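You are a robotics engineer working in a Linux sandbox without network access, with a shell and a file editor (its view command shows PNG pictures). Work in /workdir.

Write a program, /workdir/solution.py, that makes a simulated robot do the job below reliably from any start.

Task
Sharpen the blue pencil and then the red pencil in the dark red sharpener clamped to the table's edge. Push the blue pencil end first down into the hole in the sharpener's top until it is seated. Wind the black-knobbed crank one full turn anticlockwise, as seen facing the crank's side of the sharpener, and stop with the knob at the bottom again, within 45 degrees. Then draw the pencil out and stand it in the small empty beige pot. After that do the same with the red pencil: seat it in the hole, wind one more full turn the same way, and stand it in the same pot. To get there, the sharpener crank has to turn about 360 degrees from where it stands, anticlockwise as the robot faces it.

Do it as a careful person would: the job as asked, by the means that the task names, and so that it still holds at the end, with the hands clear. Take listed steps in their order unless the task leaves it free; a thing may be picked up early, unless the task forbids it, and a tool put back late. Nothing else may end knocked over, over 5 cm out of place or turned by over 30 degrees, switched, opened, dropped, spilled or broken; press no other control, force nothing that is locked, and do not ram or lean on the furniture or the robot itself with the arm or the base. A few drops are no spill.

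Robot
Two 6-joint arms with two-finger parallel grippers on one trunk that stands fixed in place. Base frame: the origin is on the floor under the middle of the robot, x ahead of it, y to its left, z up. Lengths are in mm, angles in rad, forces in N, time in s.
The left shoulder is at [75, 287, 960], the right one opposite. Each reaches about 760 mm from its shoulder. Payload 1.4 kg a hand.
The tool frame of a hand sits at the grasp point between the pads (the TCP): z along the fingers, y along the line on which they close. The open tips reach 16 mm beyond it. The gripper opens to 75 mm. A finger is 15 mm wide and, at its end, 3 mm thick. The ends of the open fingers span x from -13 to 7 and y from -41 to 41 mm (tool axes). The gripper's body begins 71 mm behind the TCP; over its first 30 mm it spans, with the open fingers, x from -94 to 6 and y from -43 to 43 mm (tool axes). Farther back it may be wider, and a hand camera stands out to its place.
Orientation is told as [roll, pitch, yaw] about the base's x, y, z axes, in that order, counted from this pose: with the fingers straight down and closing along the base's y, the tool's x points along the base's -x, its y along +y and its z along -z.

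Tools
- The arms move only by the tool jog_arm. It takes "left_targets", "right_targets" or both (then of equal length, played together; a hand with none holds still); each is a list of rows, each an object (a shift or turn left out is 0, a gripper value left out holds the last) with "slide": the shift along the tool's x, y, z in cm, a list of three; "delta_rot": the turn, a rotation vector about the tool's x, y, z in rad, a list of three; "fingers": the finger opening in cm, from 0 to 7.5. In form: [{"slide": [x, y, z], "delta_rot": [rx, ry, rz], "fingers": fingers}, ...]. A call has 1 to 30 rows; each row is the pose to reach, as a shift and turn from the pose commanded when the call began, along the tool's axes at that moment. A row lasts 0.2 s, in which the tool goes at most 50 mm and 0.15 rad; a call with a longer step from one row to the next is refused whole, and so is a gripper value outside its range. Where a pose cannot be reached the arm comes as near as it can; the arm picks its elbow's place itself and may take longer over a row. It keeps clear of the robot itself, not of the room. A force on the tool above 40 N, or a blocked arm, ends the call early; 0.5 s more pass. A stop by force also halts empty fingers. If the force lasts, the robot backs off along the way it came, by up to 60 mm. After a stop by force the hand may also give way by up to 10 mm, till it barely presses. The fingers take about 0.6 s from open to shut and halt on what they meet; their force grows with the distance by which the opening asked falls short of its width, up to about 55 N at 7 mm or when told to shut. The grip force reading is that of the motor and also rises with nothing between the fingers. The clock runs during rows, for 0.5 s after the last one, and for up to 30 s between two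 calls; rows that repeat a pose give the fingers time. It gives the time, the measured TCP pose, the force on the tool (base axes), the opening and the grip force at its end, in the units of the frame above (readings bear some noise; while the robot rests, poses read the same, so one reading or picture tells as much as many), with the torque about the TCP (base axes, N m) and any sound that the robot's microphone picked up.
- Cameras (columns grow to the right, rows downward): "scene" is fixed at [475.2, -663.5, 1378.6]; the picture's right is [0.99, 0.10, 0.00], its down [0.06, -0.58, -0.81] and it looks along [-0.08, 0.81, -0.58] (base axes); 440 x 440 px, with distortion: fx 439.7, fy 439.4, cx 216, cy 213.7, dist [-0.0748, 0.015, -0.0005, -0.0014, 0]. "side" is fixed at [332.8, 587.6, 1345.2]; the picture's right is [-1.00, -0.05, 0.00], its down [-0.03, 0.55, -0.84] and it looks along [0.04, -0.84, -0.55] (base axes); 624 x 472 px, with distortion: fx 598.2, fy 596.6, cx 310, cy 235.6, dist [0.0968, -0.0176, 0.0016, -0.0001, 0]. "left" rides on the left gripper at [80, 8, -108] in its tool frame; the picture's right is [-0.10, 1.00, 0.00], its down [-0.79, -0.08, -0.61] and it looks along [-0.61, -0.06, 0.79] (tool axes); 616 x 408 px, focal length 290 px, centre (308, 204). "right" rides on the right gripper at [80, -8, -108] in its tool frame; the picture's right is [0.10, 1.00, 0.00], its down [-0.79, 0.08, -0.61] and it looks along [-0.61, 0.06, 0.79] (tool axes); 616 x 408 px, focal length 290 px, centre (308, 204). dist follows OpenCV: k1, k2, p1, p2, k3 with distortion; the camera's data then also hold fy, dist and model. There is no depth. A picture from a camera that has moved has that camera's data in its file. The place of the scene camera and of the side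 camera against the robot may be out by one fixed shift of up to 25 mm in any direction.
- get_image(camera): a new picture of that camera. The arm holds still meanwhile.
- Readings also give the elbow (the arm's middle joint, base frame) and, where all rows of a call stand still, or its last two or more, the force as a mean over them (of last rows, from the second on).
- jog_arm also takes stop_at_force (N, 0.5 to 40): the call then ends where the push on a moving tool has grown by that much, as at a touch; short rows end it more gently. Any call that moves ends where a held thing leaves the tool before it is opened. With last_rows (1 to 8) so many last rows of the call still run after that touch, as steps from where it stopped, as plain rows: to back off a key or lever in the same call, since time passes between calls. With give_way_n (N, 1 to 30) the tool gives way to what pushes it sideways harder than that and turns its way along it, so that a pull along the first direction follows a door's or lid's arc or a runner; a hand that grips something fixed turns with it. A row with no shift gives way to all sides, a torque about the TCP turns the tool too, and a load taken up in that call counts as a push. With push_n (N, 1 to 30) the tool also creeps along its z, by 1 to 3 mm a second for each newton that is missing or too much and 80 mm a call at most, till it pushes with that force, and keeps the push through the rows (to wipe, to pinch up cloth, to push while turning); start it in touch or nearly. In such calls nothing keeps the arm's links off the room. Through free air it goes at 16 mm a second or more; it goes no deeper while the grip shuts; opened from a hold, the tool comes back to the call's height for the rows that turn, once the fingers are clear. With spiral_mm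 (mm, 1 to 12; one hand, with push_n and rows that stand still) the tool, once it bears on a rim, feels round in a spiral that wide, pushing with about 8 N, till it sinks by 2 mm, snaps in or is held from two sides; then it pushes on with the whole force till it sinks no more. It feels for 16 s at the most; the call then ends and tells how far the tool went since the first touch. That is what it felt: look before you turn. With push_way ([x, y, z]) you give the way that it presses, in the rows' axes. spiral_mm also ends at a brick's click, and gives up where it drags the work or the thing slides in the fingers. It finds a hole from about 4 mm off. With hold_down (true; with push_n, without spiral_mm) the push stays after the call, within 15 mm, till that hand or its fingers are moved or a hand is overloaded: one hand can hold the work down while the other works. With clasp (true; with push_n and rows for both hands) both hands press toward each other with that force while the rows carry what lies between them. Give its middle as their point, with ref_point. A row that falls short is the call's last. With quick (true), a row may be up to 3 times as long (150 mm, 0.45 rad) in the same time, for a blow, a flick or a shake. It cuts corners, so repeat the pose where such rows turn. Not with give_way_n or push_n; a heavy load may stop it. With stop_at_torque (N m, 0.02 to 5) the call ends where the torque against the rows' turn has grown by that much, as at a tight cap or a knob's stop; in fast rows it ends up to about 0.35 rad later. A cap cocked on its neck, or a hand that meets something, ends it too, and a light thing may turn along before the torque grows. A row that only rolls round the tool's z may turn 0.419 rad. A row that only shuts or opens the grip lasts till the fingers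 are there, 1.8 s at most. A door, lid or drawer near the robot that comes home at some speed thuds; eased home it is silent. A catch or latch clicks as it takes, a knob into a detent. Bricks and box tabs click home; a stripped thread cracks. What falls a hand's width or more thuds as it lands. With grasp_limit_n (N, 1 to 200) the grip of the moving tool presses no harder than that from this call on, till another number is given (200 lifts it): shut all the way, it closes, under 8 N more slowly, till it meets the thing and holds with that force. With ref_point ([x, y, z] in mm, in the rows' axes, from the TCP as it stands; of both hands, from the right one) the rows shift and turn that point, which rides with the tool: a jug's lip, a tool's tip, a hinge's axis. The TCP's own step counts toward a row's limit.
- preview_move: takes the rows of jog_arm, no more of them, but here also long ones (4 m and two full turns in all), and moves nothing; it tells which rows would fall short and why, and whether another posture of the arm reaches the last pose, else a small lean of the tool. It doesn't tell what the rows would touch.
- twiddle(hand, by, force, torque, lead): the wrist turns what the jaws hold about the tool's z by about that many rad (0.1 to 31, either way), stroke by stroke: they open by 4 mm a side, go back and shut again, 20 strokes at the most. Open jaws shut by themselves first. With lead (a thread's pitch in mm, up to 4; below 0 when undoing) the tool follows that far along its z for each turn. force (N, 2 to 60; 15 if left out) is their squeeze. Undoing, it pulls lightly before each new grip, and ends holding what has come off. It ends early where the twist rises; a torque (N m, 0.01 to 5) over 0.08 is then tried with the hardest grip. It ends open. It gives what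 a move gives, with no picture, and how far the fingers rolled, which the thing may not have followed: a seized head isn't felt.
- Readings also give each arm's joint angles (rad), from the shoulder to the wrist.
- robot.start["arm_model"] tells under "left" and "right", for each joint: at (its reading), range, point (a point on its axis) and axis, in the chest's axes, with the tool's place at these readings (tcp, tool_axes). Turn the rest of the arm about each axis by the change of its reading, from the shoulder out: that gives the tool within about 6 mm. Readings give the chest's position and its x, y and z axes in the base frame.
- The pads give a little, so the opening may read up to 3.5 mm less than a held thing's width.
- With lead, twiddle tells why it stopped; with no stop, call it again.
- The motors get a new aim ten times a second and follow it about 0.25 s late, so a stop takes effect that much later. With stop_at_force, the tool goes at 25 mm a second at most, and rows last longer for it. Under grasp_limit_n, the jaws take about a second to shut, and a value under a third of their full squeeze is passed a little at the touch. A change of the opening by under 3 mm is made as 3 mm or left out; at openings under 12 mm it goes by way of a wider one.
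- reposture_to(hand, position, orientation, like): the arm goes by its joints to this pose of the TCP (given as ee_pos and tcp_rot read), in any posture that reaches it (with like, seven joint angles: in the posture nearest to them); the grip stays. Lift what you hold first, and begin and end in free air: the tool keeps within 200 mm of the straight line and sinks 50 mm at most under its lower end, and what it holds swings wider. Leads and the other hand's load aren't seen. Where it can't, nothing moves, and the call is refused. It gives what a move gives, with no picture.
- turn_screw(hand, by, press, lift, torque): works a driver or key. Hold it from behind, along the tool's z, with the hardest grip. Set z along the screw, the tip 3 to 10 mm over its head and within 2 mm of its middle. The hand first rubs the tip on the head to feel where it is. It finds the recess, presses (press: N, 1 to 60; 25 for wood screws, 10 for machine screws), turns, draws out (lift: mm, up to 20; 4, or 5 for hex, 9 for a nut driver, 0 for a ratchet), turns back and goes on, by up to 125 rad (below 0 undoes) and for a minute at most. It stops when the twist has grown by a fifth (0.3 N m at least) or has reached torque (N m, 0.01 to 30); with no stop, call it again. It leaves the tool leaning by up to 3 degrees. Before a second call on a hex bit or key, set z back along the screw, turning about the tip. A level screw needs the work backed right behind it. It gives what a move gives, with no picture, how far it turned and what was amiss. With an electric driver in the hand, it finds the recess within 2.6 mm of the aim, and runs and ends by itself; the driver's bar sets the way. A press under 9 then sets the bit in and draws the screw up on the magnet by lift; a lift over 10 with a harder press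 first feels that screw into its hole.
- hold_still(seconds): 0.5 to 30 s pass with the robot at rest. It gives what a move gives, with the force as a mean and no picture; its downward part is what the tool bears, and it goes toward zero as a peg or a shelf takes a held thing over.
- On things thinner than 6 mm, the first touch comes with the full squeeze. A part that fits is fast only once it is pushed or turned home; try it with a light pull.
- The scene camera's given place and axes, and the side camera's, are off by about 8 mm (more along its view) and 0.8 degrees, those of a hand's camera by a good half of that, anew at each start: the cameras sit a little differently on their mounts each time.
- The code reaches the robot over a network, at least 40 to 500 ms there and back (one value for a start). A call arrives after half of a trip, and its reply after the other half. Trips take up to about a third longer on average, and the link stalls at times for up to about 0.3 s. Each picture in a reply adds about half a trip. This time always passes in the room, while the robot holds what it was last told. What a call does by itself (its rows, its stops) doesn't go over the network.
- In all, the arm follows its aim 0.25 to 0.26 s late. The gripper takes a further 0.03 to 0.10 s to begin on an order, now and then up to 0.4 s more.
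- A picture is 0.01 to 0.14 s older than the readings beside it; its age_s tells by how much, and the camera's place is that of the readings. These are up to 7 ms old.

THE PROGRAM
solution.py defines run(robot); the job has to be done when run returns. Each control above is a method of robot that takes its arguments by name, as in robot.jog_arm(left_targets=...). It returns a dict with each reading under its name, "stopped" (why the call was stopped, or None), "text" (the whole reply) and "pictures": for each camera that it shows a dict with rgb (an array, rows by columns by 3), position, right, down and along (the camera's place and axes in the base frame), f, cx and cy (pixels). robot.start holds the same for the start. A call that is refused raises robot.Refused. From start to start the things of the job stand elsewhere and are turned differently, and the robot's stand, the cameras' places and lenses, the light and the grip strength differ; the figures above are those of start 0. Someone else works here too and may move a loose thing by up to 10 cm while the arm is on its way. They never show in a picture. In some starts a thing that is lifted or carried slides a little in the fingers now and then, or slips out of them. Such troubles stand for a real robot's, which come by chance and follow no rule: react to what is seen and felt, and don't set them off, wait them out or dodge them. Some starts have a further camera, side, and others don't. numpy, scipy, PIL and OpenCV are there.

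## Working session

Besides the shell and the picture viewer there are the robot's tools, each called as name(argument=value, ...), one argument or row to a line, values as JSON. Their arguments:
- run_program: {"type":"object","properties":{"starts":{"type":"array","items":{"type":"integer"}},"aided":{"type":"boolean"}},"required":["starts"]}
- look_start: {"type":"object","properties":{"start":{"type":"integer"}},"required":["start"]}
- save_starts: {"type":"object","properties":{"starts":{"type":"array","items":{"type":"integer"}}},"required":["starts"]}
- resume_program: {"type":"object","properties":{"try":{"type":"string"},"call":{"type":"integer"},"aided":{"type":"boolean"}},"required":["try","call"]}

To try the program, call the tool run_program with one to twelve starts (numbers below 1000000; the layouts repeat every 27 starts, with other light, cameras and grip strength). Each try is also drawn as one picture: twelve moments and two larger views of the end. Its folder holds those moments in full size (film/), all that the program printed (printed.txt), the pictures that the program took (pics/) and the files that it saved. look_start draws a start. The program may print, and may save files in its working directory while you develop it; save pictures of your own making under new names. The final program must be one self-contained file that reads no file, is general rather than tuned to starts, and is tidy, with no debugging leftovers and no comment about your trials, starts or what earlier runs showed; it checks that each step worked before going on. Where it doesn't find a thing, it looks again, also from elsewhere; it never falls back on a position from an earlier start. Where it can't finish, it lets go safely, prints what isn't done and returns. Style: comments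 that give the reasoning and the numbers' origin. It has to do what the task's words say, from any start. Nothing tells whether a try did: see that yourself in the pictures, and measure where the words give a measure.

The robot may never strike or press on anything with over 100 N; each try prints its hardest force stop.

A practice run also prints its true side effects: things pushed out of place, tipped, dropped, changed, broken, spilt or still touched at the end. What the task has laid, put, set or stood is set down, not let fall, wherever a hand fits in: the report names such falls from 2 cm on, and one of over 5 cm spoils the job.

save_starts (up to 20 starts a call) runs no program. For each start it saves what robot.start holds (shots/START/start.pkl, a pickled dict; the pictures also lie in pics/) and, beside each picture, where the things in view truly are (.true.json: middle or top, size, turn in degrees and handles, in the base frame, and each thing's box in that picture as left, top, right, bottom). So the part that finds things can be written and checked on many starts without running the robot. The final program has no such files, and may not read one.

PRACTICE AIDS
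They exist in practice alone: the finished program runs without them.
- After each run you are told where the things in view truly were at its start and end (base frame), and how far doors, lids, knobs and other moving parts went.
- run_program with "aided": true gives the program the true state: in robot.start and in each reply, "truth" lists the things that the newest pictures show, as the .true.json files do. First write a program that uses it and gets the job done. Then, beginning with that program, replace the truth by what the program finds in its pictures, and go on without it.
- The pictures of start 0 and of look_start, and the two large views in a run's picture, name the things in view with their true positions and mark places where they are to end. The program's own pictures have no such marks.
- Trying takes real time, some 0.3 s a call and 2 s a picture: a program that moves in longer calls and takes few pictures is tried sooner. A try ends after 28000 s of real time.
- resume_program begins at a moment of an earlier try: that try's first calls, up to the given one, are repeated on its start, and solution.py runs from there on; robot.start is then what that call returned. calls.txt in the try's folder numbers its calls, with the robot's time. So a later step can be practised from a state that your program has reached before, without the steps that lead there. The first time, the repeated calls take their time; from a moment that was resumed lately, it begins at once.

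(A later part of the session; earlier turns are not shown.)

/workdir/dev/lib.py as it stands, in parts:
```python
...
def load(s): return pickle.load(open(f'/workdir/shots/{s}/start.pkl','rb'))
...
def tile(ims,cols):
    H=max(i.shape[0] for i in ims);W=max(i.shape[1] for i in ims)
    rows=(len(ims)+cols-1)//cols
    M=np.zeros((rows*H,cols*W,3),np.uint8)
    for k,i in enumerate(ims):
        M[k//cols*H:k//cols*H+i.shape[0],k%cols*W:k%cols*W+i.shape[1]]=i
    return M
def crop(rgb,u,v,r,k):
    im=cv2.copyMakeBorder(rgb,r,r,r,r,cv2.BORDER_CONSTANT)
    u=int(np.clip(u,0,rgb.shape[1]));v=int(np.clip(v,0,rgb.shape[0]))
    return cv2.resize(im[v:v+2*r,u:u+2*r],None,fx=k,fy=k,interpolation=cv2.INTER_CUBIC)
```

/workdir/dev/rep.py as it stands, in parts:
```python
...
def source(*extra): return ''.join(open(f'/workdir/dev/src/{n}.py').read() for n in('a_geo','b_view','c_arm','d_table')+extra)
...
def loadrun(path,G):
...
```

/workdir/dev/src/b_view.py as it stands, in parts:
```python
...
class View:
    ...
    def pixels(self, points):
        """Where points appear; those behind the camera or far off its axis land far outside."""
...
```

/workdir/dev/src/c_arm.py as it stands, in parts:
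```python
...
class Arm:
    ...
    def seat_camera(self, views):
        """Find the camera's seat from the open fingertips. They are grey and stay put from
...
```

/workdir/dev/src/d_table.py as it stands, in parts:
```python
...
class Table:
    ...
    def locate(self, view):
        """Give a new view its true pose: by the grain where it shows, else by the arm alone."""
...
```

```bash
cd /workdir/dev/src; cat a_geo.py b_view.py
```

```text
import itertools

import cv2
import numpy as np
from scipy import ndimage
from scipy.optimize import least_squares
from scipy.spatial import cKDTree
from scipy.spatial.transform import Rotation

UP = np.array([0.0, 0.0, 1.0])
SIDES = ("left", "right")


class Trouble(Exception):
    """A step that could not be done; the text says which."""


# ---------------------------------------------------------------- geometry
# A pose is a 4 x 4 matrix in the base frame; lengths are in mm.

def unit(v):
    return v / np.linalg.norm(v, axis=-1, keepdims=True)


def make_pose(axes, place):
    pose = np.eye(4)
    pose[:3, :3], pose[:3, 3] = axes, place
    return pose


def small_pose(shift, turn=(0, 0, 0)):
    return make_pose(Rotation.from_rotvec(turn).as_matrix(), shift)


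def shifted(pose, shift):
    return small_pose(shift) @ pose


def carry(pose, points):
    """Points given in a pose's own frame, as seen from outside it."""
    return np.asarray(points, float) @ np.swapaxes(pose[..., :3, :3], -1, -2) + (
        pose[..., None, :3, 3] if np.ndim(points) > 1 else pose[..., :3, 3])


def gap(a, b):
    """Shift and turn from pose a to pose b, along a's axes."""
    step = np.linalg.inv(a) @ b
    return step[:3, 3], Rotation.from_matrix(step[:3, :3]).as_rotvec()


def between(a, b, mm, rad):
    """Poses on the straight way from a to b, in steps no longer than given."""
    shift, turn = gap(a, b)
    count = int(max(np.linalg.norm(shift) / mm, np.linalg.norm(turn) / rad)) + 1
    return [a @ small_pose(shift * k / count, turn * k / count) for k in range(1, count + 1)]


def level(heading):
    """The level direction that many degrees to the left of straight ahead."""
    return np.array([np.cos(np.radians(heading)), np.sin(np.radians(heading)), 0.0])


def heading_of(direction):
    return np.degrees(np.arctan2(direction[1], direction[0]))


def hand_pose(place, heading, pitch):
    """Fingers raised by pitch degrees from straight down toward heading, jaws closing level."""
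    c, s = np.cos(np.radians(pitch)), np.sin(np.radians(pitch))
    x, z = -c * level(heading) - s * UP, s * level(heading) - c * UP
    return make_pose(np.column_stack([x, np.cross(z, x), z]), place)


def meeting_point(origins, directions):
    """The point nearest to several rays, and its distance from each."""
    across = np.eye(3) - np.einsum("ni,nj->nij", unit(directions), unit(directions))
    point = np.linalg.lstsq(across.sum(0), np.einsum("nij,nj->i", across, origins), rcond=None)[0]
    return point, np.linalg.norm(np.einsum("nij,nj->ni", across, point - origins), axis=1)


def tamed(errors):
    """Errors in units of their spread, bent so that large ones pull only linearly."""
    return (errors / (1 + (errors / 2) ** 2) ** 0.25).ravel()


class Chain:
    """Kinematics of one arm. Joint angles may come with leading axes, to treat many at once."""

    JOINTS = [0, 1, 3, 4, 5, 6]     # the third of the seven readings has no joint behind it

    def __init__(self, start, side):
        model = start["arm_model"][side]
        chest = make_pose(np.array(start["chest axes"]).T, start["chest position"])
        self.rest_q = np.array(model["at"])[self.JOINTS]
        self.low, self.high = np.array(model["range"])[self.JOINTS].T
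        self.points = carry(chest, np.array(model["point"])[self.JOINTS])
        self.axes = unit(np.array(model["axis"])[self.JOINTS] @ chest[:3, :3].T)
        tool = Rotation.from_matrix(chest[:3, :3] @ np.array(model["tool_axes"]).T)
        self.rest = make_pose(tool.as_matrix(), carry(chest, model["tcp"]))
        self.twists = np.zeros((6, 4, 4))
        self.twists[:, :3, :3] = np.cross(np.eye(3), self.axes[:, None])
        self.twists[:, :3, 3] = np.cross(self.points, self.axes)

    def place(self, q):
        """The tool's pose, a point on each joint's axis, and those axes."""
        angle = (q - self.rest_q)[..., None, None]
        links = (np.eye(4) + np.sin(angle) * self.twists
                 + (1 - np.cos(angle)) * (self.twists @ self.twists))
        for i in range(1, 6):
            links[..., i, :, :] = links[..., i - 1, :, :] @ links[..., i, :, :]
        turns = links[..., :3, :3]
        points = (turns @ self.points[..., None])[..., 0] + links[..., :3, 3]
        return links[..., 5, :, :] @ self.rest, points, (turns @ self.axes[..., None])[..., 0]

    def tool(self, q):
        return self.place(q)[0]

    def solve(self, goal, q):
        """Joint angles for the goal poses, found from q by damped Newton steps, and the miss."""
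        q = np.broadcast_to(q, goal.shape[:-2] + (6,)).copy()
        for _ in range(40):
            tool, points, axes = self.place(q)
            turn = goal[..., :3, :3] @ np.swapaxes(tool[..., :3, :3], -1, -2)
            turn = Rotation.from_matrix(turn.reshape(-1, 3, 3)).as_rotvec()
            # 200 mm, about the hand's length, weigh as much as one radian.
            error = np.concatenate([(goal - tool)[..., :3, 3] / 200,
                                    turn.reshape(q.shape[:-1] + (3,))], -1)
            miss = 200 * np.linalg.norm(error, axis=-1)
            if miss.max() < 0.02:
                break
            lever = np.cross(axes, tool[..., None, :3, 3] - points) / 200
            rates = np.concatenate([lever, axes], -1)
            step = np.linalg.solve(rates @ np.swapaxes(rates, -1, -2) + 0.004 * np.eye(6),
                                   rates @ error[..., None])[..., 0]
            q += step * 0.4 / np.maximum(0.4, np.abs(step).max(-1, keepdims=True))
        return q, miss

    def slack(self, q):
        """Angle left to the nearest joint limit. The elbow is straight at 0.15 and all but
        useless near there, so its limit is taken as 0.45."""
        low = np.maximum(self.low, [-9, -9, 0.45, -9, -9, -9])
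        return np.minimum(q - low, self.high - q).min(-1)


# ---------------------------------------------------------------- pictures

# The part of the table that the arms can work on, sampled at 1 mm for views from above.
GRID_X, GRID_Y = np.meshgrid(np.arange(200.0, 950), np.arange(-550.0, 400), indexing="ij")


def blur(image, sigma):
    return cv2.GaussianBlur(np.asarray(image, np.float32), (0, 0), sigma)


class View:
    """One picture, with the pose of its camera (axes: right, down, along)."""

    def __init__(self, name, data):
        self.name = name
        self.rgb = np.asarray(data["rgb"], np.float32)
        self.focal = np.array([data["f"], data.get("fy", data["f"])], float)
        self.centre = np.array([data["cx"], data["cy"]]) - 0.5     # pixel middles count from 0
        self.dist = np.array(data.get("dist", np.zeros(5)), float)
        axes = Rotation.from_matrix(np.column_stack([data["right"], data["down"], data["along"]]))
        self.pose = self.given = make_pose(axes.as_matrix(), data["position"])
        self.q = None       # for a hand's camera: the joint readings at that moment

    @property
    def eye(self):
        return self.pose[:3, 3]

    def pixels(self, points):
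        """Where points appear; those behind the camera or far off its axis land far outside."""
        local = (np.asarray(points, float) - self.eye) @ self.pose[:3, :3]
        depth = np.maximum(local[..., 2], 1.0)
        x, y = local[..., 0] / depth, local[..., 1] / depth
        r2 = x * x + y * y
        k1, k2, p1, p2, k3 = self.dist
        gain = 1 + r2 * (k1 + r2 * (k2 + r2 * k3))
        bent = np.stack([x * gain + 2 * p1 * x * y + p2 * (r2 + 2 * x * x),
                         y * gain + 2 * p2 * x * y + p1 * (r2 + 2 * y * y)], -1)
        bent[(local[..., 2] < 1) | (r2 > 2)] = -9
        return bent * self.focal + self.centre

    def rays(self, pixels):
        """Directions in the base frame of the rays through pixels."""
        flat = ((np.asarray(pixels, float) - self.centre) / self.focal).reshape(-1, 1, 2)
        flat = cv2.undistortPoints(flat, np.eye(3), self.dist).reshape(np.shape(pixels))
        return np.insert(flat, 2, 1.0, axis=-1) @ self.pose[:3, :3].T

    def sample(self, image, points):
        """An image of this view read at a 2-D array of points; 0 outside the picture."""
        return cv2.remap(np.asarray(image, np.float32), self.pixels(points).astype(np.float32),
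                         None, cv2.INTER_LINEAR)

    def from_above(self, image, height):
        return self.sample(image, np.dstack([GRID_X, GRID_Y, np.full_like(GRID_X, height)]))

    def wood(self):
        """Pixels that are a full orange brown: green lies about midway between blue and red,
        and that holds under gloss and shade, which only add white or scale all three."""
        r, g, b = blur(self.rgb, 1.0).transpose(2, 0, 1)
        return (g - b > 0.25 * (r - b)) & (g - b < 0.8 * (r - b)) & (r - b > 0.3 * r) & (r > 30)


def on_plane(eye, rays, height):
    return eye + rays * ((height - eye[..., 2]) / rays[..., 2])[..., None]


def flat_view(pose, points):
    """Points as a camera of focal length 1 at that pose (or one pose a point) sees them."""
    local = np.einsum("...i,...ij->...j", points - pose[..., :3, 3], pose[..., :3, :3])
    return local[..., :2] / local[..., 2:]


class Grain:
    """Marks in the wood grain of a view. The picture is first redrawn from above, so that a
    mark looks alike from every camera, and freed of shading."""

    def __init__(self, view, height):
        self.view = view
        clean = cv2.erode(view.wood().astype(np.uint8), np.ones((5, 5)), borderValue=0)
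        light = np.log(blur(view.rgb[..., :2].mean(2), 0.5) + 8)
        light, seen = view.from_above(np.dstack([light, clean]), height).transpose(2, 0, 1)
        # Grain is lost where a pixel covers more than 4.5 mm of table.
        rise = view.eye[2] - height
        range2 = (GRID_X - view.eye[0]) ** 2 + (GRID_Y - view.eye[1]) ** 2 + rise ** 2
        seen = ((seen > 0.9) & (range2 < 4.5 * rise * view.focal[0])).astype(np.float32)
        detail = blur((light - blur(light * seen, 6) / (blur(seen, 6) + 1e-4)) * seen, 0.7)
        spread = np.sqrt(blur(detail ** 2 * seen, 15) / (blur(seen, 15) + 1e-4)) + 0.004
        image = np.clip(128 + 45 * seen * detail / spread, 0, 255).astype(np.uint8)
        sift = cv2.SIFT_create(contrastThreshold=0.02, edgeThreshold=20)
        found = sift.detect(image, cv2.erode(seen, np.ones((7, 7))).astype(np.uint8))
        found = list({mark.pt: mark for mark in found}.values())
        for mark in found:
            mark.angle = 0      # views from above agree in direction to a few degrees
        found, self.looks = sift.compute(image, found)
        spots = np.array([mark.pt[::-1] for mark in found]).reshape(-1, 2)
        spots = np.insert(spots + [GRID_X[0, 0], GRID_Y[0, 0]], 2, height, axis=1)
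        self.flat = flat_view(view.pose, spots)

    def spots(self, height):
        """Where the marks lie on the table, going by the view's present pose."""
        rays = np.insert(self.flat, 2, 1.0, axis=1) @ self.view.pose[:3, :3].T
        return on_plane(self.view.eye, rays, height)


def match_marks(spots_a, looks_a, spots_b, looks_b, within):
    """Index pairs of marks that look alike, lie that near and agree on one mapping."""
    nothing = np.zeros((0, 2), int)
    if min(len(spots_a), len(spots_b)) < 20:
        return nothing
    near = ((spots_a[:, None, 0] - spots_b[:, 0]) ** 2
            + (spots_a[:, None, 1] - spots_b[:, 1]) ** 2 < within ** 2)
    best = cv2.BFMatcher().knnMatch(looks_a, looks_b, k=2, mask=near.astype(np.uint8))
    pairs = np.array([(m[0].queryIdx, m[0].trainIdx) for m in best
                      if len(m) == 2 and m[0].distance < 0.8 * m[1].distance]).reshape(-1, 2)
    if len(pairs) < 20:
        return nothing
    _, good = cv2.findHomography(spots_a[pairs[:, 0], :2], spots_b[pairs[:, 1], :2],
                                 cv2.USAC_ACCURATE, 2.0)
    return pairs[good.ravel() > 0] if good is not None and good.sum() >= 20 else nothing
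```

```bash
cd /workdir/dev/src; cat c_arm.py d_table.py
```

```text
# ---------------------------------------------------------------- the arms

# What sets the true hand apart from its readings, as the spread to expect of each part:
# the joints' zeros (rad, largest in the wrist), their give under the arm's weight (rad per
# 300 mm of lever), the camera's seat on the hand (mm, rad) and the arm's against the table (mm).
ZEROS, GIVE, SEAT_SHIFT, SEAT_TURN, FOOT = (slice(0, 6), slice(6, 9), slice(9, 12),
                                            slice(12, 15), slice(15, 18))
ERROR_SPREAD = np.array([0.012, 0.012, 0.015, 0.03, 0.03, 0.06] + [0.01] * 3
                        + [7.0] * 3 + [0.008] * 3 + [1.5] * 3)
PLAY_SPREAD = 0.0025        # rad: slack in a joint, different after each move

# Corners of the open fingertips that stand out in the hand's own picture (tool axes).
FINGERTIPS = np.array([[6.0, -39.0, 16.0], [6.0, 39.0, 16.0]])
OPEN = 75.0


class Arm:
    """One arm, moved in true poses: its readings are corrected by what the cameras taught."""

    def __init__(self, link, side):
        self.link, self.side = link, side
        self.chain = Chain(link.reply, side)
        self.aim = self.read()      # the commanded pose, from which jog_arm counts its rows
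        self.seat = np.linalg.inv(self.aim) @ View(side, link.reply["pictures"][side]).pose
        self.errors = np.zeros(len(ERROR_SPREAD))
        self.firmness = np.diag(1 / ERROR_SPREAD)   # square root of the errors' inverse covariance
        self.play = np.zeros(6)

    def reading(self, name):
        return np.array(self.link.reply[f"{self.side}_{name}"], float)

    def read(self):
        axes = Rotation.from_euler("xyz", self.reading("tcp_rot")).as_matrix()
        return make_pose(axes @ np.diag([-1.0, 1.0, -1.0]), self.reading("ee_pos"))

    @property
    def q(self):
        return self.chain.solve(self.read(), self.reading("joint angles")[Chain.JOINTS])[0]

    @property
    def width(self):
        return float(self.reading("grip_width"))

    def bend(self, q, errors):
        """True joint angles less their readings. The weight is taken to act at the wrist."""
        tool, points, axes = self.chain.place(q)
        weight_at = carry(tool, [-44, 0, -130])[..., None, :]
        levers = np.sum(np.cross(weight_at - points, -UP) * axes, -1) / 300
        return errors[ZEROS] + levers * np.concatenate([[0], errors[GIVE], [0, 0]])

    def true_tool(self, q, errors, play):
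        return shifted(self.chain.tool(q + self.bend(q, errors) + play), errors[FOOT])

    def true_seat(self, errors):
        return self.seat @ small_pose(errors[SEAT_SHIFT], errors[SEAT_TURN])

    def true_camera(self, q, errors, play):
        return self.true_tool(q, errors, play) @ self.true_seat(errors)

    @property
    def pose(self):
        return self.true_tool(self.q, self.errors, self.play)

    def learn(self, misfit):
        """Fold a measurement into the errors. misfit(errors, play) gives its residuals."""
        n = len(self.errors)

        def residuals(x):
            change = x[:n] * ERROR_SPREAD
            return np.concatenate([self.firmness @ change, x[n:],
                                   misfit(self.errors + change, x[n:] * PLAY_SPREAD)])

        fit = least_squares(residuals, np.zeros(n + 6), max_nfev=25)
        cover = np.linalg.inv(fit.jac.T @ fit.jac)[:n, :n]
        self.firmness = np.linalg.cholesky(np.linalg.inv(cover)).T / ERROR_SPREAD
        self.errors, self.play = self.errors + fit.x[:n] * ERROR_SPREAD, fit.x[n:] * PLAY_SPREAD

    def seat_camera(self, views):
        """Find the camera's seat from the open fingertips. They are grey and stay put from
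        picture to picture, while some colour or light passes behind them."""
        glow = np.max([blur(2 * np.ptp(v.rgb, axis=2) + v.rgb.max(2), 0.6) for v in views], 0)
        focal, centre = views[0].focal, views[0].centre
        tips = []
        for u, v in np.int32(flat_view(self.seat, FINGERTIPS) * focal + centre):
            patch = cv2.resize(glow[v - 25:v + 35, u - 25:u + 25], None, fx=4, fy=4)
            dark, light = np.percentile(patch, 5), np.median(patch)
            parts, _ = ndimage.label(patch < (dark + light) / 2)
            foot = parts[-1][parts[-1] > 0]     # the finger comes in from the patch's lower edge
            if not len(foot):
                return
            rows, columns = np.nonzero(parts == np.bincount(foot).argmax())
            tip = np.array([columns[rows < rows.min() + 10].mean(), rows.min()])
            tips.append((tip - 1.5) / 4 + [u - 25, v - 25])
        self.tips = tips
        self.learn(lambda errors, play: tamed(
            (flat_view(self.true_seat(errors), FINGERTIPS) * focal + centre - tips) / 0.7))

    def commands(self, poses):
        """The poses that the readings must show for the hand truly to be at these."""
        q, _ = self.chain.solve(shifted(np.array(poses), -self.errors[FOOT]), self.q)
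        return self.chain.tool(q - self.bend(q, self.errors) - self.play)

    def rows(self, commands, fingers):
        rows = []
        for command in commands:
            shift, turn = gap(self.aim, command)
            rows.append({"slide": list(shift / 10), "delta_rot": list(turn)})
            if fingers is not None:
                rows[-1]["fingers"] = fingers / 10
        return rows

    def jog(self, commands, fingers=None, **options):
        """Run through commanded poses. Tells why it was stopped, or None."""
        for first in range(0, len(commands), 30):
            part = commands[first:first + 30]
            reply = self.link.call("jog_arm", **{f"{self.side}_targets": self.rows(part, fingers)},
                                   **options)
            self.aim = self.read() if reply["stopped"] else part[-1]
            if reply["stopped"]:
                return reply["stopped"]
        return None

    def move(self, *poses, mm=30, rad=0.11, fingers=None, **options):
        """Go in straight legs through true poses, at most that far in a row of 0.2 s."""
        commands = [self.aim]
        for command in self.commands(poses):
            commands += between(commands[-1], command, mm, rad)
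        return self.jog(commands[1:], fingers, **options)

    def nudge(self, goal, mm=5, **options):
        """Add to the command just what the hand lacks of the goal. Friction and sag, which
        hold the hand off its command by much the same over a short way, then drop out."""
        command = self.aim @ np.linalg.inv(self.read()) @ self.commands([goal])[0]
        return self.jog(between(self.aim, command, mm, 0.05), **options)

    def settle(self, goal, within, tries=4):
        for _ in range(tries):
            shift, turn = gap(self.pose, goal)
            if np.linalg.norm(shift) + 80 * np.linalg.norm(turn) < within:
                return
            self.nudge(goal)

    def grip(self, width, **options):
        self.jog([self.aim], width, **options)


class Link:
    """The robot, with its newest readings."""

    def __init__(self, robot):
        self.robot, self.reply = robot, robot.start

    def call(self, control, **arguments):
        self.reply = getattr(self.robot, control)(**arguments)
        return self.reply


# ---------------------------------------------------------------- cameras against the table

class Table:
    """Ties all cameras and both arms to the table top. The given camera poses are centimetres
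    and degrees out, far too much for an 11 mm hole; the wood grain, which every camera sees,
    gives each picture's pose to about half a millimetre."""

    def __init__(self, views, arms):
        self.arms, self.views = arms, views
        self.height = 750.0     # a first guess, the usual for a table; the fit moves it freely
        grains = [Grain(view, self.height) for view in views]
        pairs = {}
        for a, b in itertools.combinations(range(len(views)), 2):
            found = match_marks(grains[a].spots(self.height), grains[a].looks,
                                grains[b].spots(self.height), grains[b].looks, 90)
            if len(found):
                pairs[a, b] = found
        if len(pairs) < len(views):
            raise Trouble("the pictures could not be matched on the table top")
        self.adjust(grains, pairs)
        self.fixed = {view.name: view.pose for view in views if view.q is None}
        self.marks = [(grain.spots(self.height), grain.looks) for grain in grains
                      if grain.view.q is not None]
        for i, grain in enumerate(grains):
            if grain.view.q is not None:
                self.teach(grain.view, grain.flat[::20], grain.spots(self.height)[::20])

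    def adjust(self, grains, pairs):
        """Fit the table's height, the arms' errors and every camera pose to the matched marks."""
        first, second, flat_a, flat_b = [], [], [], []
        for (a, b), found in pairs.items():
            found = found[::len(found) // 80 + 1]
            first += [a] * len(found)
            second += [b] * len(found)
            flat_a.append(grains[a].flat[found[:, 0]])
            flat_b.append(grains[b].flat[found[:, 1]])
        flat_a, flat_b = np.concatenate(flat_a), np.concatenate(flat_b)
        n = len(ERROR_SPREAD)

        def unpack(x):
            changes = dict(zip(SIDES, x[1:1 + 2 * n].reshape(2, n) * ERROR_SPREAD))
            poses = []
            for view, own in zip(self.views, x[1 + 2 * n:].reshape(-1, 6)):
                if view.q is None:      # a fixed camera is out by some 20 mm and 0.8 degrees
                    poses.append(view.given @ small_pose(own[:3] * 20, own[3:] * 0.014))
                else:
                    arm = self.arms[view.name]
                    poses.append(arm.true_camera(view.q, arm.errors + changes[view.name],
                                                 own * PLAY_SPREAD))
            return self.height + 10 * x[0], changes, np.array(poses)

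        def handed_over(flat, poses, height):
            rays = np.einsum("nij,nj->ni", poses[second, :3, :3], np.insert(flat, 2, 1.0, axis=1))
            return flat_view(poses[first], on_plane(poses[second, :3, 3], rays, height))

        # A mark is good to half a pixel in either picture; both errors are counted in the first.
        poses = np.array([view.pose for view in self.views])
        noise = 0.5 / np.array([view.focal[0] for view in self.views])
        spread = np.stack([handed_over(flat_b + noise[second, None] * step, poses, self.height)
                           - handed_over(flat_b, poses, self.height) for step in np.eye(2)], -1)
        cover = spread @ spread.transpose(0, 2, 1) + noise[first, None, None] ** 2 * np.eye(2)
        weights = np.linalg.inv(np.linalg.cholesky(cover))

        def residuals(x, shape):
            height, changes, poses = unpack(x)
            off = np.einsum("nij,nj->ni", weights, handed_over(flat_b, poses, height) - flat_a)
            return np.concatenate([shape(off), x[1 + 2 * n:]]
                                  + [self.arms[s].firmness @ changes[s] for s in SIDES])

        x = np.zeros(1 + 2 * n + 6 * len(self.views))
        for shape in (lambda off: off.ravel() / 10, tamed):     # roughly first, then in earnest
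            fit = least_squares(residuals, x, args=(shape,), max_nfev=10, ftol=1e-4)
            x = fit.x
        self.misfit = np.median(np.abs(fit.fun[:2 * len(first)]))
        self.height, _, poses = unpack(x)
        for view, pose in zip(self.views, poses):
            view.pose = pose

    def teach(self, view, flat, spots):
        """Correct a hand's view, and its arm, by marks of known place. The marks share the
        errors of their map, so all together count as no more than 40."""
        arm = self.arms[view.name]
        share = min(1.0, np.sqrt(40 / len(flat)))
        arm.learn(lambda errors, play: share * tamed(
            (flat_view(arm.true_camera(view.q, errors, play), spots) - flat) * view.focal / 0.6))
        view.pose = arm.true_camera(view.q, arm.errors, arm.play)

    def locate(self, view):
        """Give a new view its true pose: by the grain where it shows, else by the arm alone."""
        if view.q is None:
            view.pose = self.fixed[view.name]
            return
        arm = self.arms[view.name]
        view.pose = arm.true_camera(view.q, arm.errors, np.zeros(6))
        grain = Grain(view, self.height)
        here = grain.spots(self.height)
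        flat, spots = [], []
        for known, looks in self.marks:
            found = match_marks(here, grain.looks, known, looks, 20)
            flat += list(grain.flat[found[:, 0]])
            spots += list(known[found[:, 1]])
        view.count = len(flat)
        if flat:
            self.teach(view, np.array(flat), np.array(spots))
```

```bash
cd /workdir/dev; cat src/x_survey.py src/e3.py src/z_rec.py rep.py lib.py v.py
```

```text
SURVEY = [{"left": ([370, 130, 1000], -25, 20), "right": ([370, -130, 1000], 25, 20)},
          {"left": ([480, 200, 1000], -75, 25), "right": ([490, -150, 1020], -10, 28)}]
class Job:
    def __init__(self, robot):
        self.robot=robot
        self.link = Link(robot)
        self.arms = {side: Arm(self.link, side) for side in SIDES}
        self.table=None
    def view(self,name,data):
        view=View(name,data)
        if name in SIDES: view.q=self.arms[name].q
        if self.table: self.table.locate(view)
        return view
    def look(self,name):
        return self.view(name,self.robot.get_image(camera=name)["pictures"][name])
    def survey(self):
        views=[self.view(n,d) for n,d in self.robot.start["pictures"].items()]
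        for stop in SURVEY:
            for s in SIDES: self.arms[s].move(hand_pose(*stop[s]))
            views+=[self.look(s) for s in SIDES]
        for s in SIDES: self.arms[s].seat_camera([v for v in views if v.name==s])
        self.table=Table(views,self.arms)
def run(robot):
    j=Job(robot); t=time.process_time(); j.survey(); print('survey cpu',time.process_time()-t,'height',j.table.height,'misfit',j.table.misfit)
    T={}
    for x in robot.start['truth']:
        n=x['name']
        if n=='new colour pencil': n='blue' if abs(x['yaw']+146)<2 else 'red'
        T[n]=np.array(x.get('centre',x.get('top')))
    H=T['sharpener hole'];L,R=j.arms['left'],j.arms['right']
    def shot(a):
        p0=a.true_tool(a.q,a.errors,np.zeros(6));t=time.process_time();v=j.look(a.side);s,w=gap(p0,a.pose)
        print(a.side,'n',v.count,'surprise',s,np.degrees(w),'cpu %.1f'%(time.process_time()-t))
    def go(a,*P,**k):
        r=a.move(*P,**k);s,w=gap(P[-1],a.pose);print('  move',r,s,np.degrees(w))
    go(R,hand_pose([330,-250,1000],0,10))
    go(L,hand_pose(H+[-65,75,110],-50,30));shot(L)
    go(L,hand_pose(H+[-130,0,120],0,30),hand_pose(H+[-105,0,15],0,35),fingers=35);shot(L)
    go(L,hand_pose(H+[-130,0,120],0,30),hand_pose(T['blue']+[0,0,130],-90,10),hand_pose(T['blue']+[0,0,50],-90,5));shot(L)
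    go(L,hand_pose(T['blue']+[0,0,200],-60,20),hand_pose([330,250,1000],0,10))
    go(R,hand_pose(T['red']+[0,0,150],-40,5),hand_pose(T['red']+[0,0,50],-40,0),fingers=35);shot(R)
    go(R,hand_pose(T['red']+[0,0,200],-10,10),hand_pose(H+[-70,-70,110],45,30),fingers=75);shot(R)
    P=T['brush pot'];hd=heading_of(P-[75,-287,0])
    go(R,hand_pose(P*[1,1,0]+[0,0,1010]-level(hd)*130,hd,35));shot(R)
    for a in(L,R): print(a.side,np.degrees(a.errors[:9]),a.errors[9:12],np.degrees(a.errors[12:15]),a.errors[15:])


# ---- development recorder (not part of the final program)
import pickle, time, traceback
np.set_printoptions(precision=1, suppress=True, linewidth=170)
class Recorder:
    def __init__(self, robot):
        self._r = robot; self.start = robot.start; self.Refused = robot.Refused
        self.log = [("start", {}, robot.start)]; self.truth = robot.start.get("truth")
    def __getattr__(self, name):
        f = getattr(self._r, name)
        def g(**kw):
            res = f(**kw); self.log.append((name, kw, res))
            if res.get("truth"): self.truth = res["truth"]
            return res
        return g
_run = run
def run(robot):
    rec = Recorder(robot)
    try: _run(rec)
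    finally: pickle.dump(rec.log, open("log.pkl", "wb"))
import time,pickle,glob,sys,os
import numpy as np
def source(*extra): return ''.join(open(f'/workdir/dev/src/{n}.py').read() for n in('a_geo','b_view','c_arm','d_table')+extra)
class R_: pass
def loadrun(path,G):
    "returns link, arms, list of (index, view, reply, aims)"
    log=pickle.load(open(path+'/log.pkl','rb'));r=R_();r.start=log[0][2];link=G['Link'](r)
    arms={s:G['Arm'](link,s) for s in G['SIDES']};views=[]
    for i,(n,kw,res) in enumerate(log):
        if 'left_ee_pos' in res:
            link.reply=res
            for s,a in arms.items():
                rows=kw.get(s+'_targets')
                if rows:
                    a.aim=a.read() if res['stopped'] else a.aim@G['small_pose'](np.array(rows[-1].get('slide',[0,0,0]))*10,rows[-1].get('delta_rot',[0,0,0]))
        for k,c in res.get('pictures',{}).items():
            v=G['View'](k,c);v.i=i;v.reply=link.reply;v.truth=res.get('truth')
            if k in arms: v.q=arms[k].q;v.lag=arms[k].chain.solve(arms[k].aim,v.q)[0]-v.q
            views.append(v)
    link.reply=r.start
    return log,link,arms,views
import pickle,json,glob,numpy as np,cv2
def load(s): return pickle.load(open(f'/workdir/shots/{s}/start.pkl','rb'))
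def truth(s):
    th={}
    for f in sorted(glob.glob(f'/workdir/shots/{s}/pics/*.true.json')):
        for t in json.load(open(f))['things']:
            n=t['name']
            if n=='new colour pencil': n='blue' if abs(t['yaw']+146)<2 else 'red'
            th[n]=t
    return th
def proj(c,P):
    P=np.atleast_2d(np.asarray(P,float))-np.asarray(c['position'])
    z=P@np.asarray(c['along']); x=P@np.asarray(c['right'])/z; y=P@np.asarray(c['down'])/z
    if 'dist' in c:
        k1,k2,p1,p2,k3=c['dist']; r2=x*x+y*y; g=1+k1*r2+k2*r2**2+k3*r2**3
        x,y=x*g+2*p1*x*y+p2*(r2+2*x*x),y*g+p1*(r2+2*y*y)+2*p2*x*y
    return np.stack([c['f']*x+c['cx'],c.get('fy',c['f'])*y+c['cy']],1)
def tile(ims,cols):
    H=max(i.shape[0] for i in ims);W=max(i.shape[1] for i in ims)
    rows=(len(ims)+cols-1)//cols
    M=np.zeros((rows*H,cols*W,3),np.uint8)
    for k,i in enumerate(ims):
        M[k//cols*H:k//cols*H+i.shape[0],k%cols*W:k%cols*W+i.shape[1]]=i
    return M
def crop(rgb,u,v,r,k):
    im=cv2.copyMakeBorder(rgb,r,r,r,r,cv2.BORDER_CONSTANT)
    u=int(np.clip(u,0,rgb.shape[1]));v=int(np.clip(v,0,rgb.shape[0]))
    return cv2.resize(im[v:v+2*r,u:u+2*r],None,fx=k,fy=k,interpolation=cv2.INTER_CUBIC)
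import sys,glob,cv2
from lib import *
run=sys.argv[1]; pat=sys.argv[2].split(','); cols=int(sys.argv[3]); k=float(sys.argv[4]) if len(sys.argv)>4 else 1
fs=[]
for p in pat: fs+=sorted(glob.glob(f'/workdir/runs/{run}*/{p}.png'))
ims=[]
for f in fs:
    im=cv2.imread(f); im=cv2.resize(im,None,fx=k,fy=k,interpolation=cv2.INTER_AREA if k<1 else cv2.INTER_CUBIC)
    cv2.putText(im,f.split('/')[-3][:3]+' '+f.split('/')[-1][:-4],(5,18),0,0.55,(0,255,255),2); ims.append(im)
cv2.imwrite('/workdir/dev/v.png',tile(ims,cols))
```

```bash
cd /workdir/dev; ls ../runs/005_start0/pics ../runs/003_start0/pics; python3 v.py 005_start0 "pics/*" 4 0.75
```

```text
../runs/003_start0/pics:
000_left.json
000_left.png
000_right.json
000_right.png
000_scene.json
000_scene.png
000_side.json
000_side.png
004_left.json
004_left.png
008_left.json
008_left.png
011_left.json
011_left.png
015_left.json
015_left.png
019_left.json
019_left.png
022_left.json
022_left.png
026_left.json
026_left.png
031_right.json
031_right.png
035_right.json
035_right.png
038_right.json
038_right.png
042_right.json
042_right.png
046_right.json
046_right.png
049_right.json
049_right.png
053_right.json
053_right.png
078_right.json
078_right.png

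../runs/005_start0/pics:
000_left.json
000_left.png
000_right.json
000_right.png
000_scene.json
000_scene.png
000_side.json
000_side.png
003_left.json
003_left.png
004_right.json
004_right.png
008_left.json
008_left.png
010_right.json
010_right.png
014_left.json
014_left.png
017_left.json
017_left.png
020_left.json
020_left.png
024_right.json
024_right.png
027_right.json
027_right.png
029_right.json
029_right.png
```

View /workdir/dev/v.png

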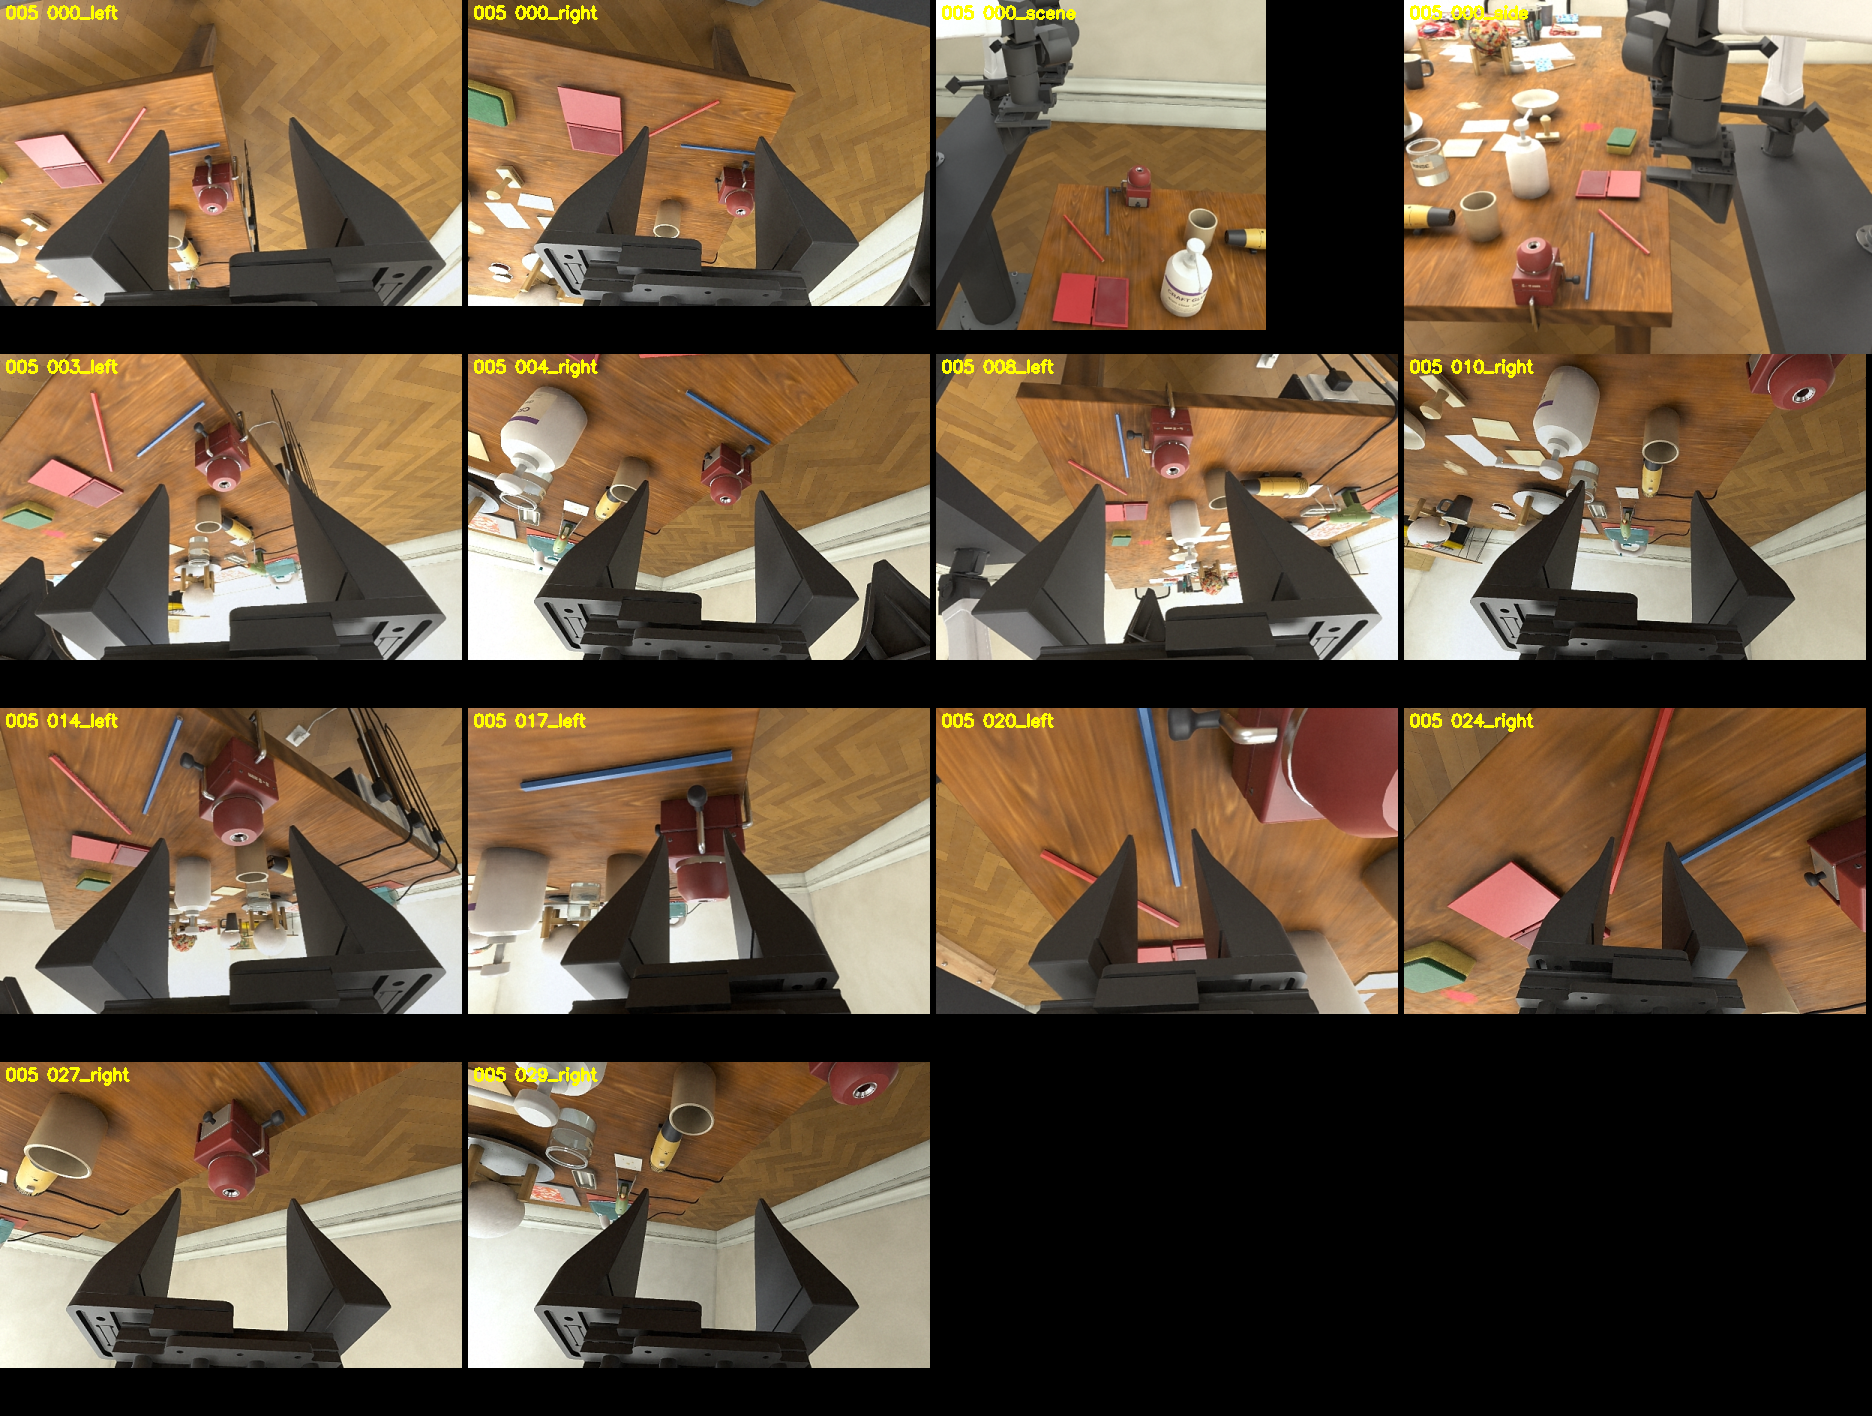

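```bash
cd /workdir/dev; cat > cache.py <<'EOF'
import sys,pickle,glob
from rep import *
G={};exec(source(),G)
def calib(path,nsurvey=None):
    log,link,arms,views=loadrun(path,G)
    n=nsurvey or sum(1 for v in views if v.i==0)+4
    sv=views[:n]
    for s in G['SIDES']: arms[s].seat_camera([v for v in sv if v.name==s])
    T=G['Table'](sv,arms)
    for v in views[n:]: T.locate(v)
    return T,views,log
if __name__=='__main__':
    for p in sys.argv[1:]:
        T,views,log=calib(p)
        pickle.dump(dict(height=T.height,poses=[v.pose for v in views]),open(p+'/poses.pkl','wb'))
        print(p,T.height,T.misfit)
EOF
(python3 cache.py ../runs/005_start{0,2,4} & python3 cache.py ../runs/005_start{6,14,19}; wait)
```

```text
../runs/005_start6 748.324083642326 0.3738476693769893
../runs/005_start14 743.1359859605953 0.3698368556002615
../runs/005_start19 747.6616053323262 0.36950678800012715
../runs/005_start0 745.4932027190197 0.3213019005989081
../runs/005_start2 750.9181913780806 0.38092644184818314
../runs/005_start4 745.8311831819829 0.3467929129400615
```

```bash
cd /workdir/dev; cat t4.py t5.py
```

```text
from rep import *
exec(source())
PLAY_SPREAD=0.02
out=[]
for p in sorted(glob.glob('/workdir/runs/005_*')):
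    log,link,arms,views=loadrun(p,globals())
    for s in SIDES: arms[s].seat_camera([v for v in views[:8] if v.name==s])
    Table.teach=lambda *a:None
    T=Table(views,arms);print(p,T.height,T.misfit)
    out.append(dict(start={k:v for k,v in log[0][2].items() if k!='pictures'},h=T.height,arms={s:(a.seat,a.errors,a.firmness) for s,a in arms.items()},views=[(v.name,v.q,getattr(v,'lag',None),v.pose) for v in views]))
pickle.dump(out,open('free005.pkl','wb'))
from rep import *
exec(source())
np.set_printoptions(precision=2,suppress=True,linewidth=170)
D=pickle.load(open('free005.pkl','rb'))
# linearised model: residual (true - model) in world = J * params
rows=[];NP=0
def cam(ch,seat,q): return ch.tool(q)@seat
def dif(a,b): return np.r_[a[:3,3]-b[:3,3],Rotation.from_matrix(a[:3,:3]@b[:3,:3].T).as_rotvec()]
items=[]
for ri,d in enumerate(D):
    for si,s in enumerate(SIDES):
        ch=Chain(d['start'],s);seat,err,firm=d['arms'][s]
        seat=seat@small_pose(err[SEAT_SHIFT],err[SEAT_TURN])
        V=[v for v in d['views'] if v[0]==s]
        q0=np.mean([ch.solve(v[3]@np.linalg.inv(seat),v[1])[0]-v[1] for v in V],0)
        for k,(n,q,lag,pose) in enumerate(V):
            tool,P,A=ch.place(q+q0);c=tool@seat
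            J=np.r_[np.cross(A,c[:3,3]-P).T,A.T]
            y=dif(pose,c)+J@q0
            lev=np.sum(np.cross(carry(tool,[-44,0,-130])-P,-UP)*A,-1)/300
            items.append((ri,si,k,y,J,c,lev,lag,firm,q,pose))
def run(use,show=False):
    n=len(D)*(5+24)+len(use)*6;A=[];b=[];W=np.r_[[1/0.5]*3,[1/0.001]*3]
    for ri,si,k,y,J,c,lev,lag,firm,q,pose in items:
        M=np.zeros((6,n));o=ri*29;p=c[:3,3]-[400,0,750]
        M[:3,o:o+3]=np.eye(3);M[:3,o+3]=np.cross(UP,p);M[5,o+3]=1;M[:3,o+4]=p
        o+=5+12*si;M[:,o:o+6]=J;M[:3,o+6:o+9]=c[:3,:3];M[3:,o+9:o+12]=c[:3,:3]
        for u,name in enumerate(use):
            f={'sag':lev,'dir':np.clip(lag/0.003,-1,1),'gsign':np.tanh(lev*20),'lag':lag*100}[name]
            M[:,len(D)*29+6*u:len(D)*29+6*u+6]=J*f
        A.append(M*W[:,None]);b.append(y*W)
    pr=np.zeros((n,n))
    for ri,d in enumerate(D):
        for si,s in enumerate(SIDES):
            o=ri*29+5+12*si;pr[o:o+6,o:o+6]=np.eye(6)/0.06
            f=d['arms'][s][2];C=np.linalg.inv(f.T@f)[9:15,9:15];pr[o+6:o+12,o+6:o+12]=np.linalg.cholesky(np.linalg.inv(C)).T
    for i in range(len(D)*29,n): pr[i,i]=1/0.02
    x=np.linalg.lstsq(np.vstack(A+[pr]),np.r_[np.concatenate(b),np.zeros(n)],rcond=None)[0]
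    r=(np.concatenate(b)-np.vstack(A)@x).reshape(-1,6)/W
    print(use,'rms',r[:,:3].std(0),np.degrees(r[:,3:].std(0)))
    for u,name in enumerate(use): print('   ',name,x[len(D)*29+6*u:][:6]*1e3)
    if show:
        print('zeros sd deg',np.degrees(np.array([x[ri*29+5+12*si:][:6] for ri in range(len(D)) for si in(0,1)])).std(0))
        print('seat mean',np.array([x[ri*29+5+12*si+6:][:3] for ri in range(len(D)) for si in(0,1)]).mean(0))
        for ri,d in enumerate(D): print(x[ri*29:ri*29+3],x[ri*29+3:ri*29+5]*100,d['h']-x[ri*29+2]-x[ri*29+4]*(d['h']-750))
        for si in(0,1):
            for k in range(6): m=np.array([r[i] for i,it in enumerate(items) if it[1]==si and it[2]==k]);print(si,k,m.mean(0)*[1,1,1,57,57,57],m.std(0)*[1,1,1,57,57,57])
for use in([],['sag'],['dir'],['sag','dir'],['sag','lag'],['sag','dir','gsign']): run(use,use==['sag','dir'])
```

```bash
cd /workdir/dev; sed -e "s/^D=pickle.load(open('free005.pkl','rb'))/D=pickle.load(open('free005.pkl','rb'));D=[d for i,d in enumerate(D) if i!=3]/" t5.py > t6.py; ls -d ../runs/005*; python3 t6.py
```

```text
../runs/005_start0
../runs/005_start14
../runs/005_start19
../runs/005_start2
../runs/005_start4
../runs/005_start6
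[] rms [0.8  1.09 0.82] [0.15 0.14 0.19]
['sag'] rms [0.73 1.07 0.72] [0.14 0.08 0.18]
    sag [  0.     7.73 -15.04  34.15  67.55  -0.36]
['dir'] rms [0.64 0.94 0.77] [0.14 0.14 0.14]
    dir [-3.03  1.35  0.71  0.08 -0.3   0.07]
['sag', 'dir'] rms [0.6  0.96 0.71] [0.14 0.08 0.14]
    sag [  0.     8.53 -10.51  29.55  40.4   -0.3 ]
    dir [-2.88  0.04  0.6   0.09 -0.04 -0.02]
zeros sd deg [1.17 0.47 0.68 2.14 1.03 1.54]
seat mean [ 0.33 -0.01 -1.32]
[-1.75 -0.98  1.28] [ 0.27 -0.46] 748.9458757417486
[ 3.68  2.78 -4.73] [ 0.76 -0.07] 751.7509827671471
[ 0.26 -8.23  0.61] [-2.1  -0.72] 750.1123980205388
[ 1.31 -3.67 -2.73] [-0.97 -0.78] 751.10054530737
[ 2.39 -3.29  0.12] [-0.95 -0.42] 751.6666717421286
0 0 [-0.59 -1.49 -0.38  0.08 -0.04  0.19] [0.36 0.25 0.57 0.11 0.06 0.05]
0 1 [-0.68 -0.42  0.09 -0.01  0.02 -0.02] [0.25 0.57 0.1  0.07 0.04 0.08]
0 2 [-0.2  -0.05  1.02 -0.15 -0.11  0.01] [0.37 0.56 0.61 0.07 0.07 0.09]
0 3 [ 0.28  0.58  0.05 -0.04 -0.01 -0.14] [0.2  0.43 0.3  0.05 0.06 0.09]
0 4 [ 0.55  0.64 -0.55 -0.   -0.01 -0.19] [0.41 0.66 0.5  0.08 0.09 0.12]
0 5 [ 0.64  0.34 -0.32  0.27 -0.05  0.1 ] [0.62 0.36 0.29 0.09 0.05 0.03]
1 0 [-0.27  1.12 -0.61 -0.05 -0.05 -0.09] [0.15 0.49 0.47 0.08 0.06 0.05]
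1 1 [-0.21  0.35 -0.26 -0.01 -0.01 -0.01] [0.19 0.47 0.22 0.07 0.09 0.09]
1 2 [-0.46  0.61  0.34  0.05  0.05  0.06] [0.28 0.82 0.58 0.18 0.02 0.08]
1 3 [ 0.55 -0.62  0.47 -0.01 -0.03 -0.14] [0.55 0.45 0.55 0.05 0.05 0.05]
1 4 [ 0.42 -0.99 -0.41 -0.15 -0.09  0.06] [0.65 0.67 0.52 0.1  0.07 0.07]
1 5 [-0.03 -0.06  0.54  0.05 -0.01  0.14] [0.33 1.19 0.98 0.06 0.1  0.1 ]
['sag', 'lag'] rms [0.62 1.   0.71] [0.14 0.08 0.14]
    sag [ 0.    7.89 -8.31 28.31 30.96 -0.28]
    lag [-5.77  0.46  0.88  0.18 -0.61  0.23]
['sag', 'dir', 'gsign'] rms [0.6  0.95 0.71] [0.14 0.08 0.14]
    sag [  0.     8.52 -10.17  29.08 -27.52  -0.29]
    dir [-2.79  0.01  0.59  0.06  0.05 -0.01]
    gsign [ 0.   -6.6   5.65  0.1   5.06 -5.86]
```

```bash
cd /workdir/dev; cat > dv.py <<'EOF'
from rep import *
from lib import tile,crop
import cv2
np.set_printoptions(precision=1,suppress=True,linewidth=170)
def names(tr):
    T={}
    for x in tr:
        n=x['name']
        if n=='new colour pencil': n='blue' if abs(x['yaw']+146)<2 else 'red'
        T[n]=x
    return T
def cached(p,G):
    log,link,arms,views=loadrun(p,G);c=pickle.load(open(p+'/poses.pkl','rb'))
    for v,q in zip(views,c['poses']): v.pose=q
    return c['height'],views,log
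def show(ims,cols): cv2.imwrite('/workdir/dev/v.png',tile([np.clip(i,0,255).astype(np.uint8) for i in ims],cols)[...,::-1])
EOF
cat > m1.py <<'EOF'
from dv import *
exec(source())
h,views,log=cached('../runs/005_start6',globals())
T=names(log[0][2]['truth']);H=np.array(T['sharpener hole']['top'] if 'top' in T['sharpener hole'] else T['sharpener hole']['centre'])
for k,v in T.items():
    if 'sharp' in k: print(v)
print(H,h)
ims=[]
for i in (8,9,12,7,6,5):
    v=views[i];u=v.pixels(H+[-15,0,0]);print(i,v.name,v.eye,u)
    ims.append(crop(v.rgb,u[0],u[1],100,3))
show(ims,3)
EOF
python3 m1.py
```

```text
{'name': 'sharpener hole', 'top': [480.0, 75.0, 812.0], 'size': [11.0, 11.0], 'yaw': -180.0}
{'name': 'sharpener crank', 'centre': [424.0, 75.0, 780.0], 'handles': [[412.0, 75.0, 772.0]], 'moves': 'turns', 'axis': [-1.0, 0.0, 0.0], 'pivot': [447.0, 75.0, 808.0], 'now': 0.0, 'shut_open': [-7200.0, 7200.0]}
[480.  75. 812.] 748.324083642326
8 left [348.1 246.8 969.8] [297.2 128.3]
9 left [252.9  78.7 870.9] [325.4 210.2]
12 right [331.6 -83.7 974.2] [319.9 120.6]
7 right [ 369.3 -131.4 1073.6] [-2298. -2402.]
6 left [ 456.3  316.5 1058.9] [280.  105.3]
5 right [ 269.9 -176.9 1071.1] [400.4 153.9]
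```

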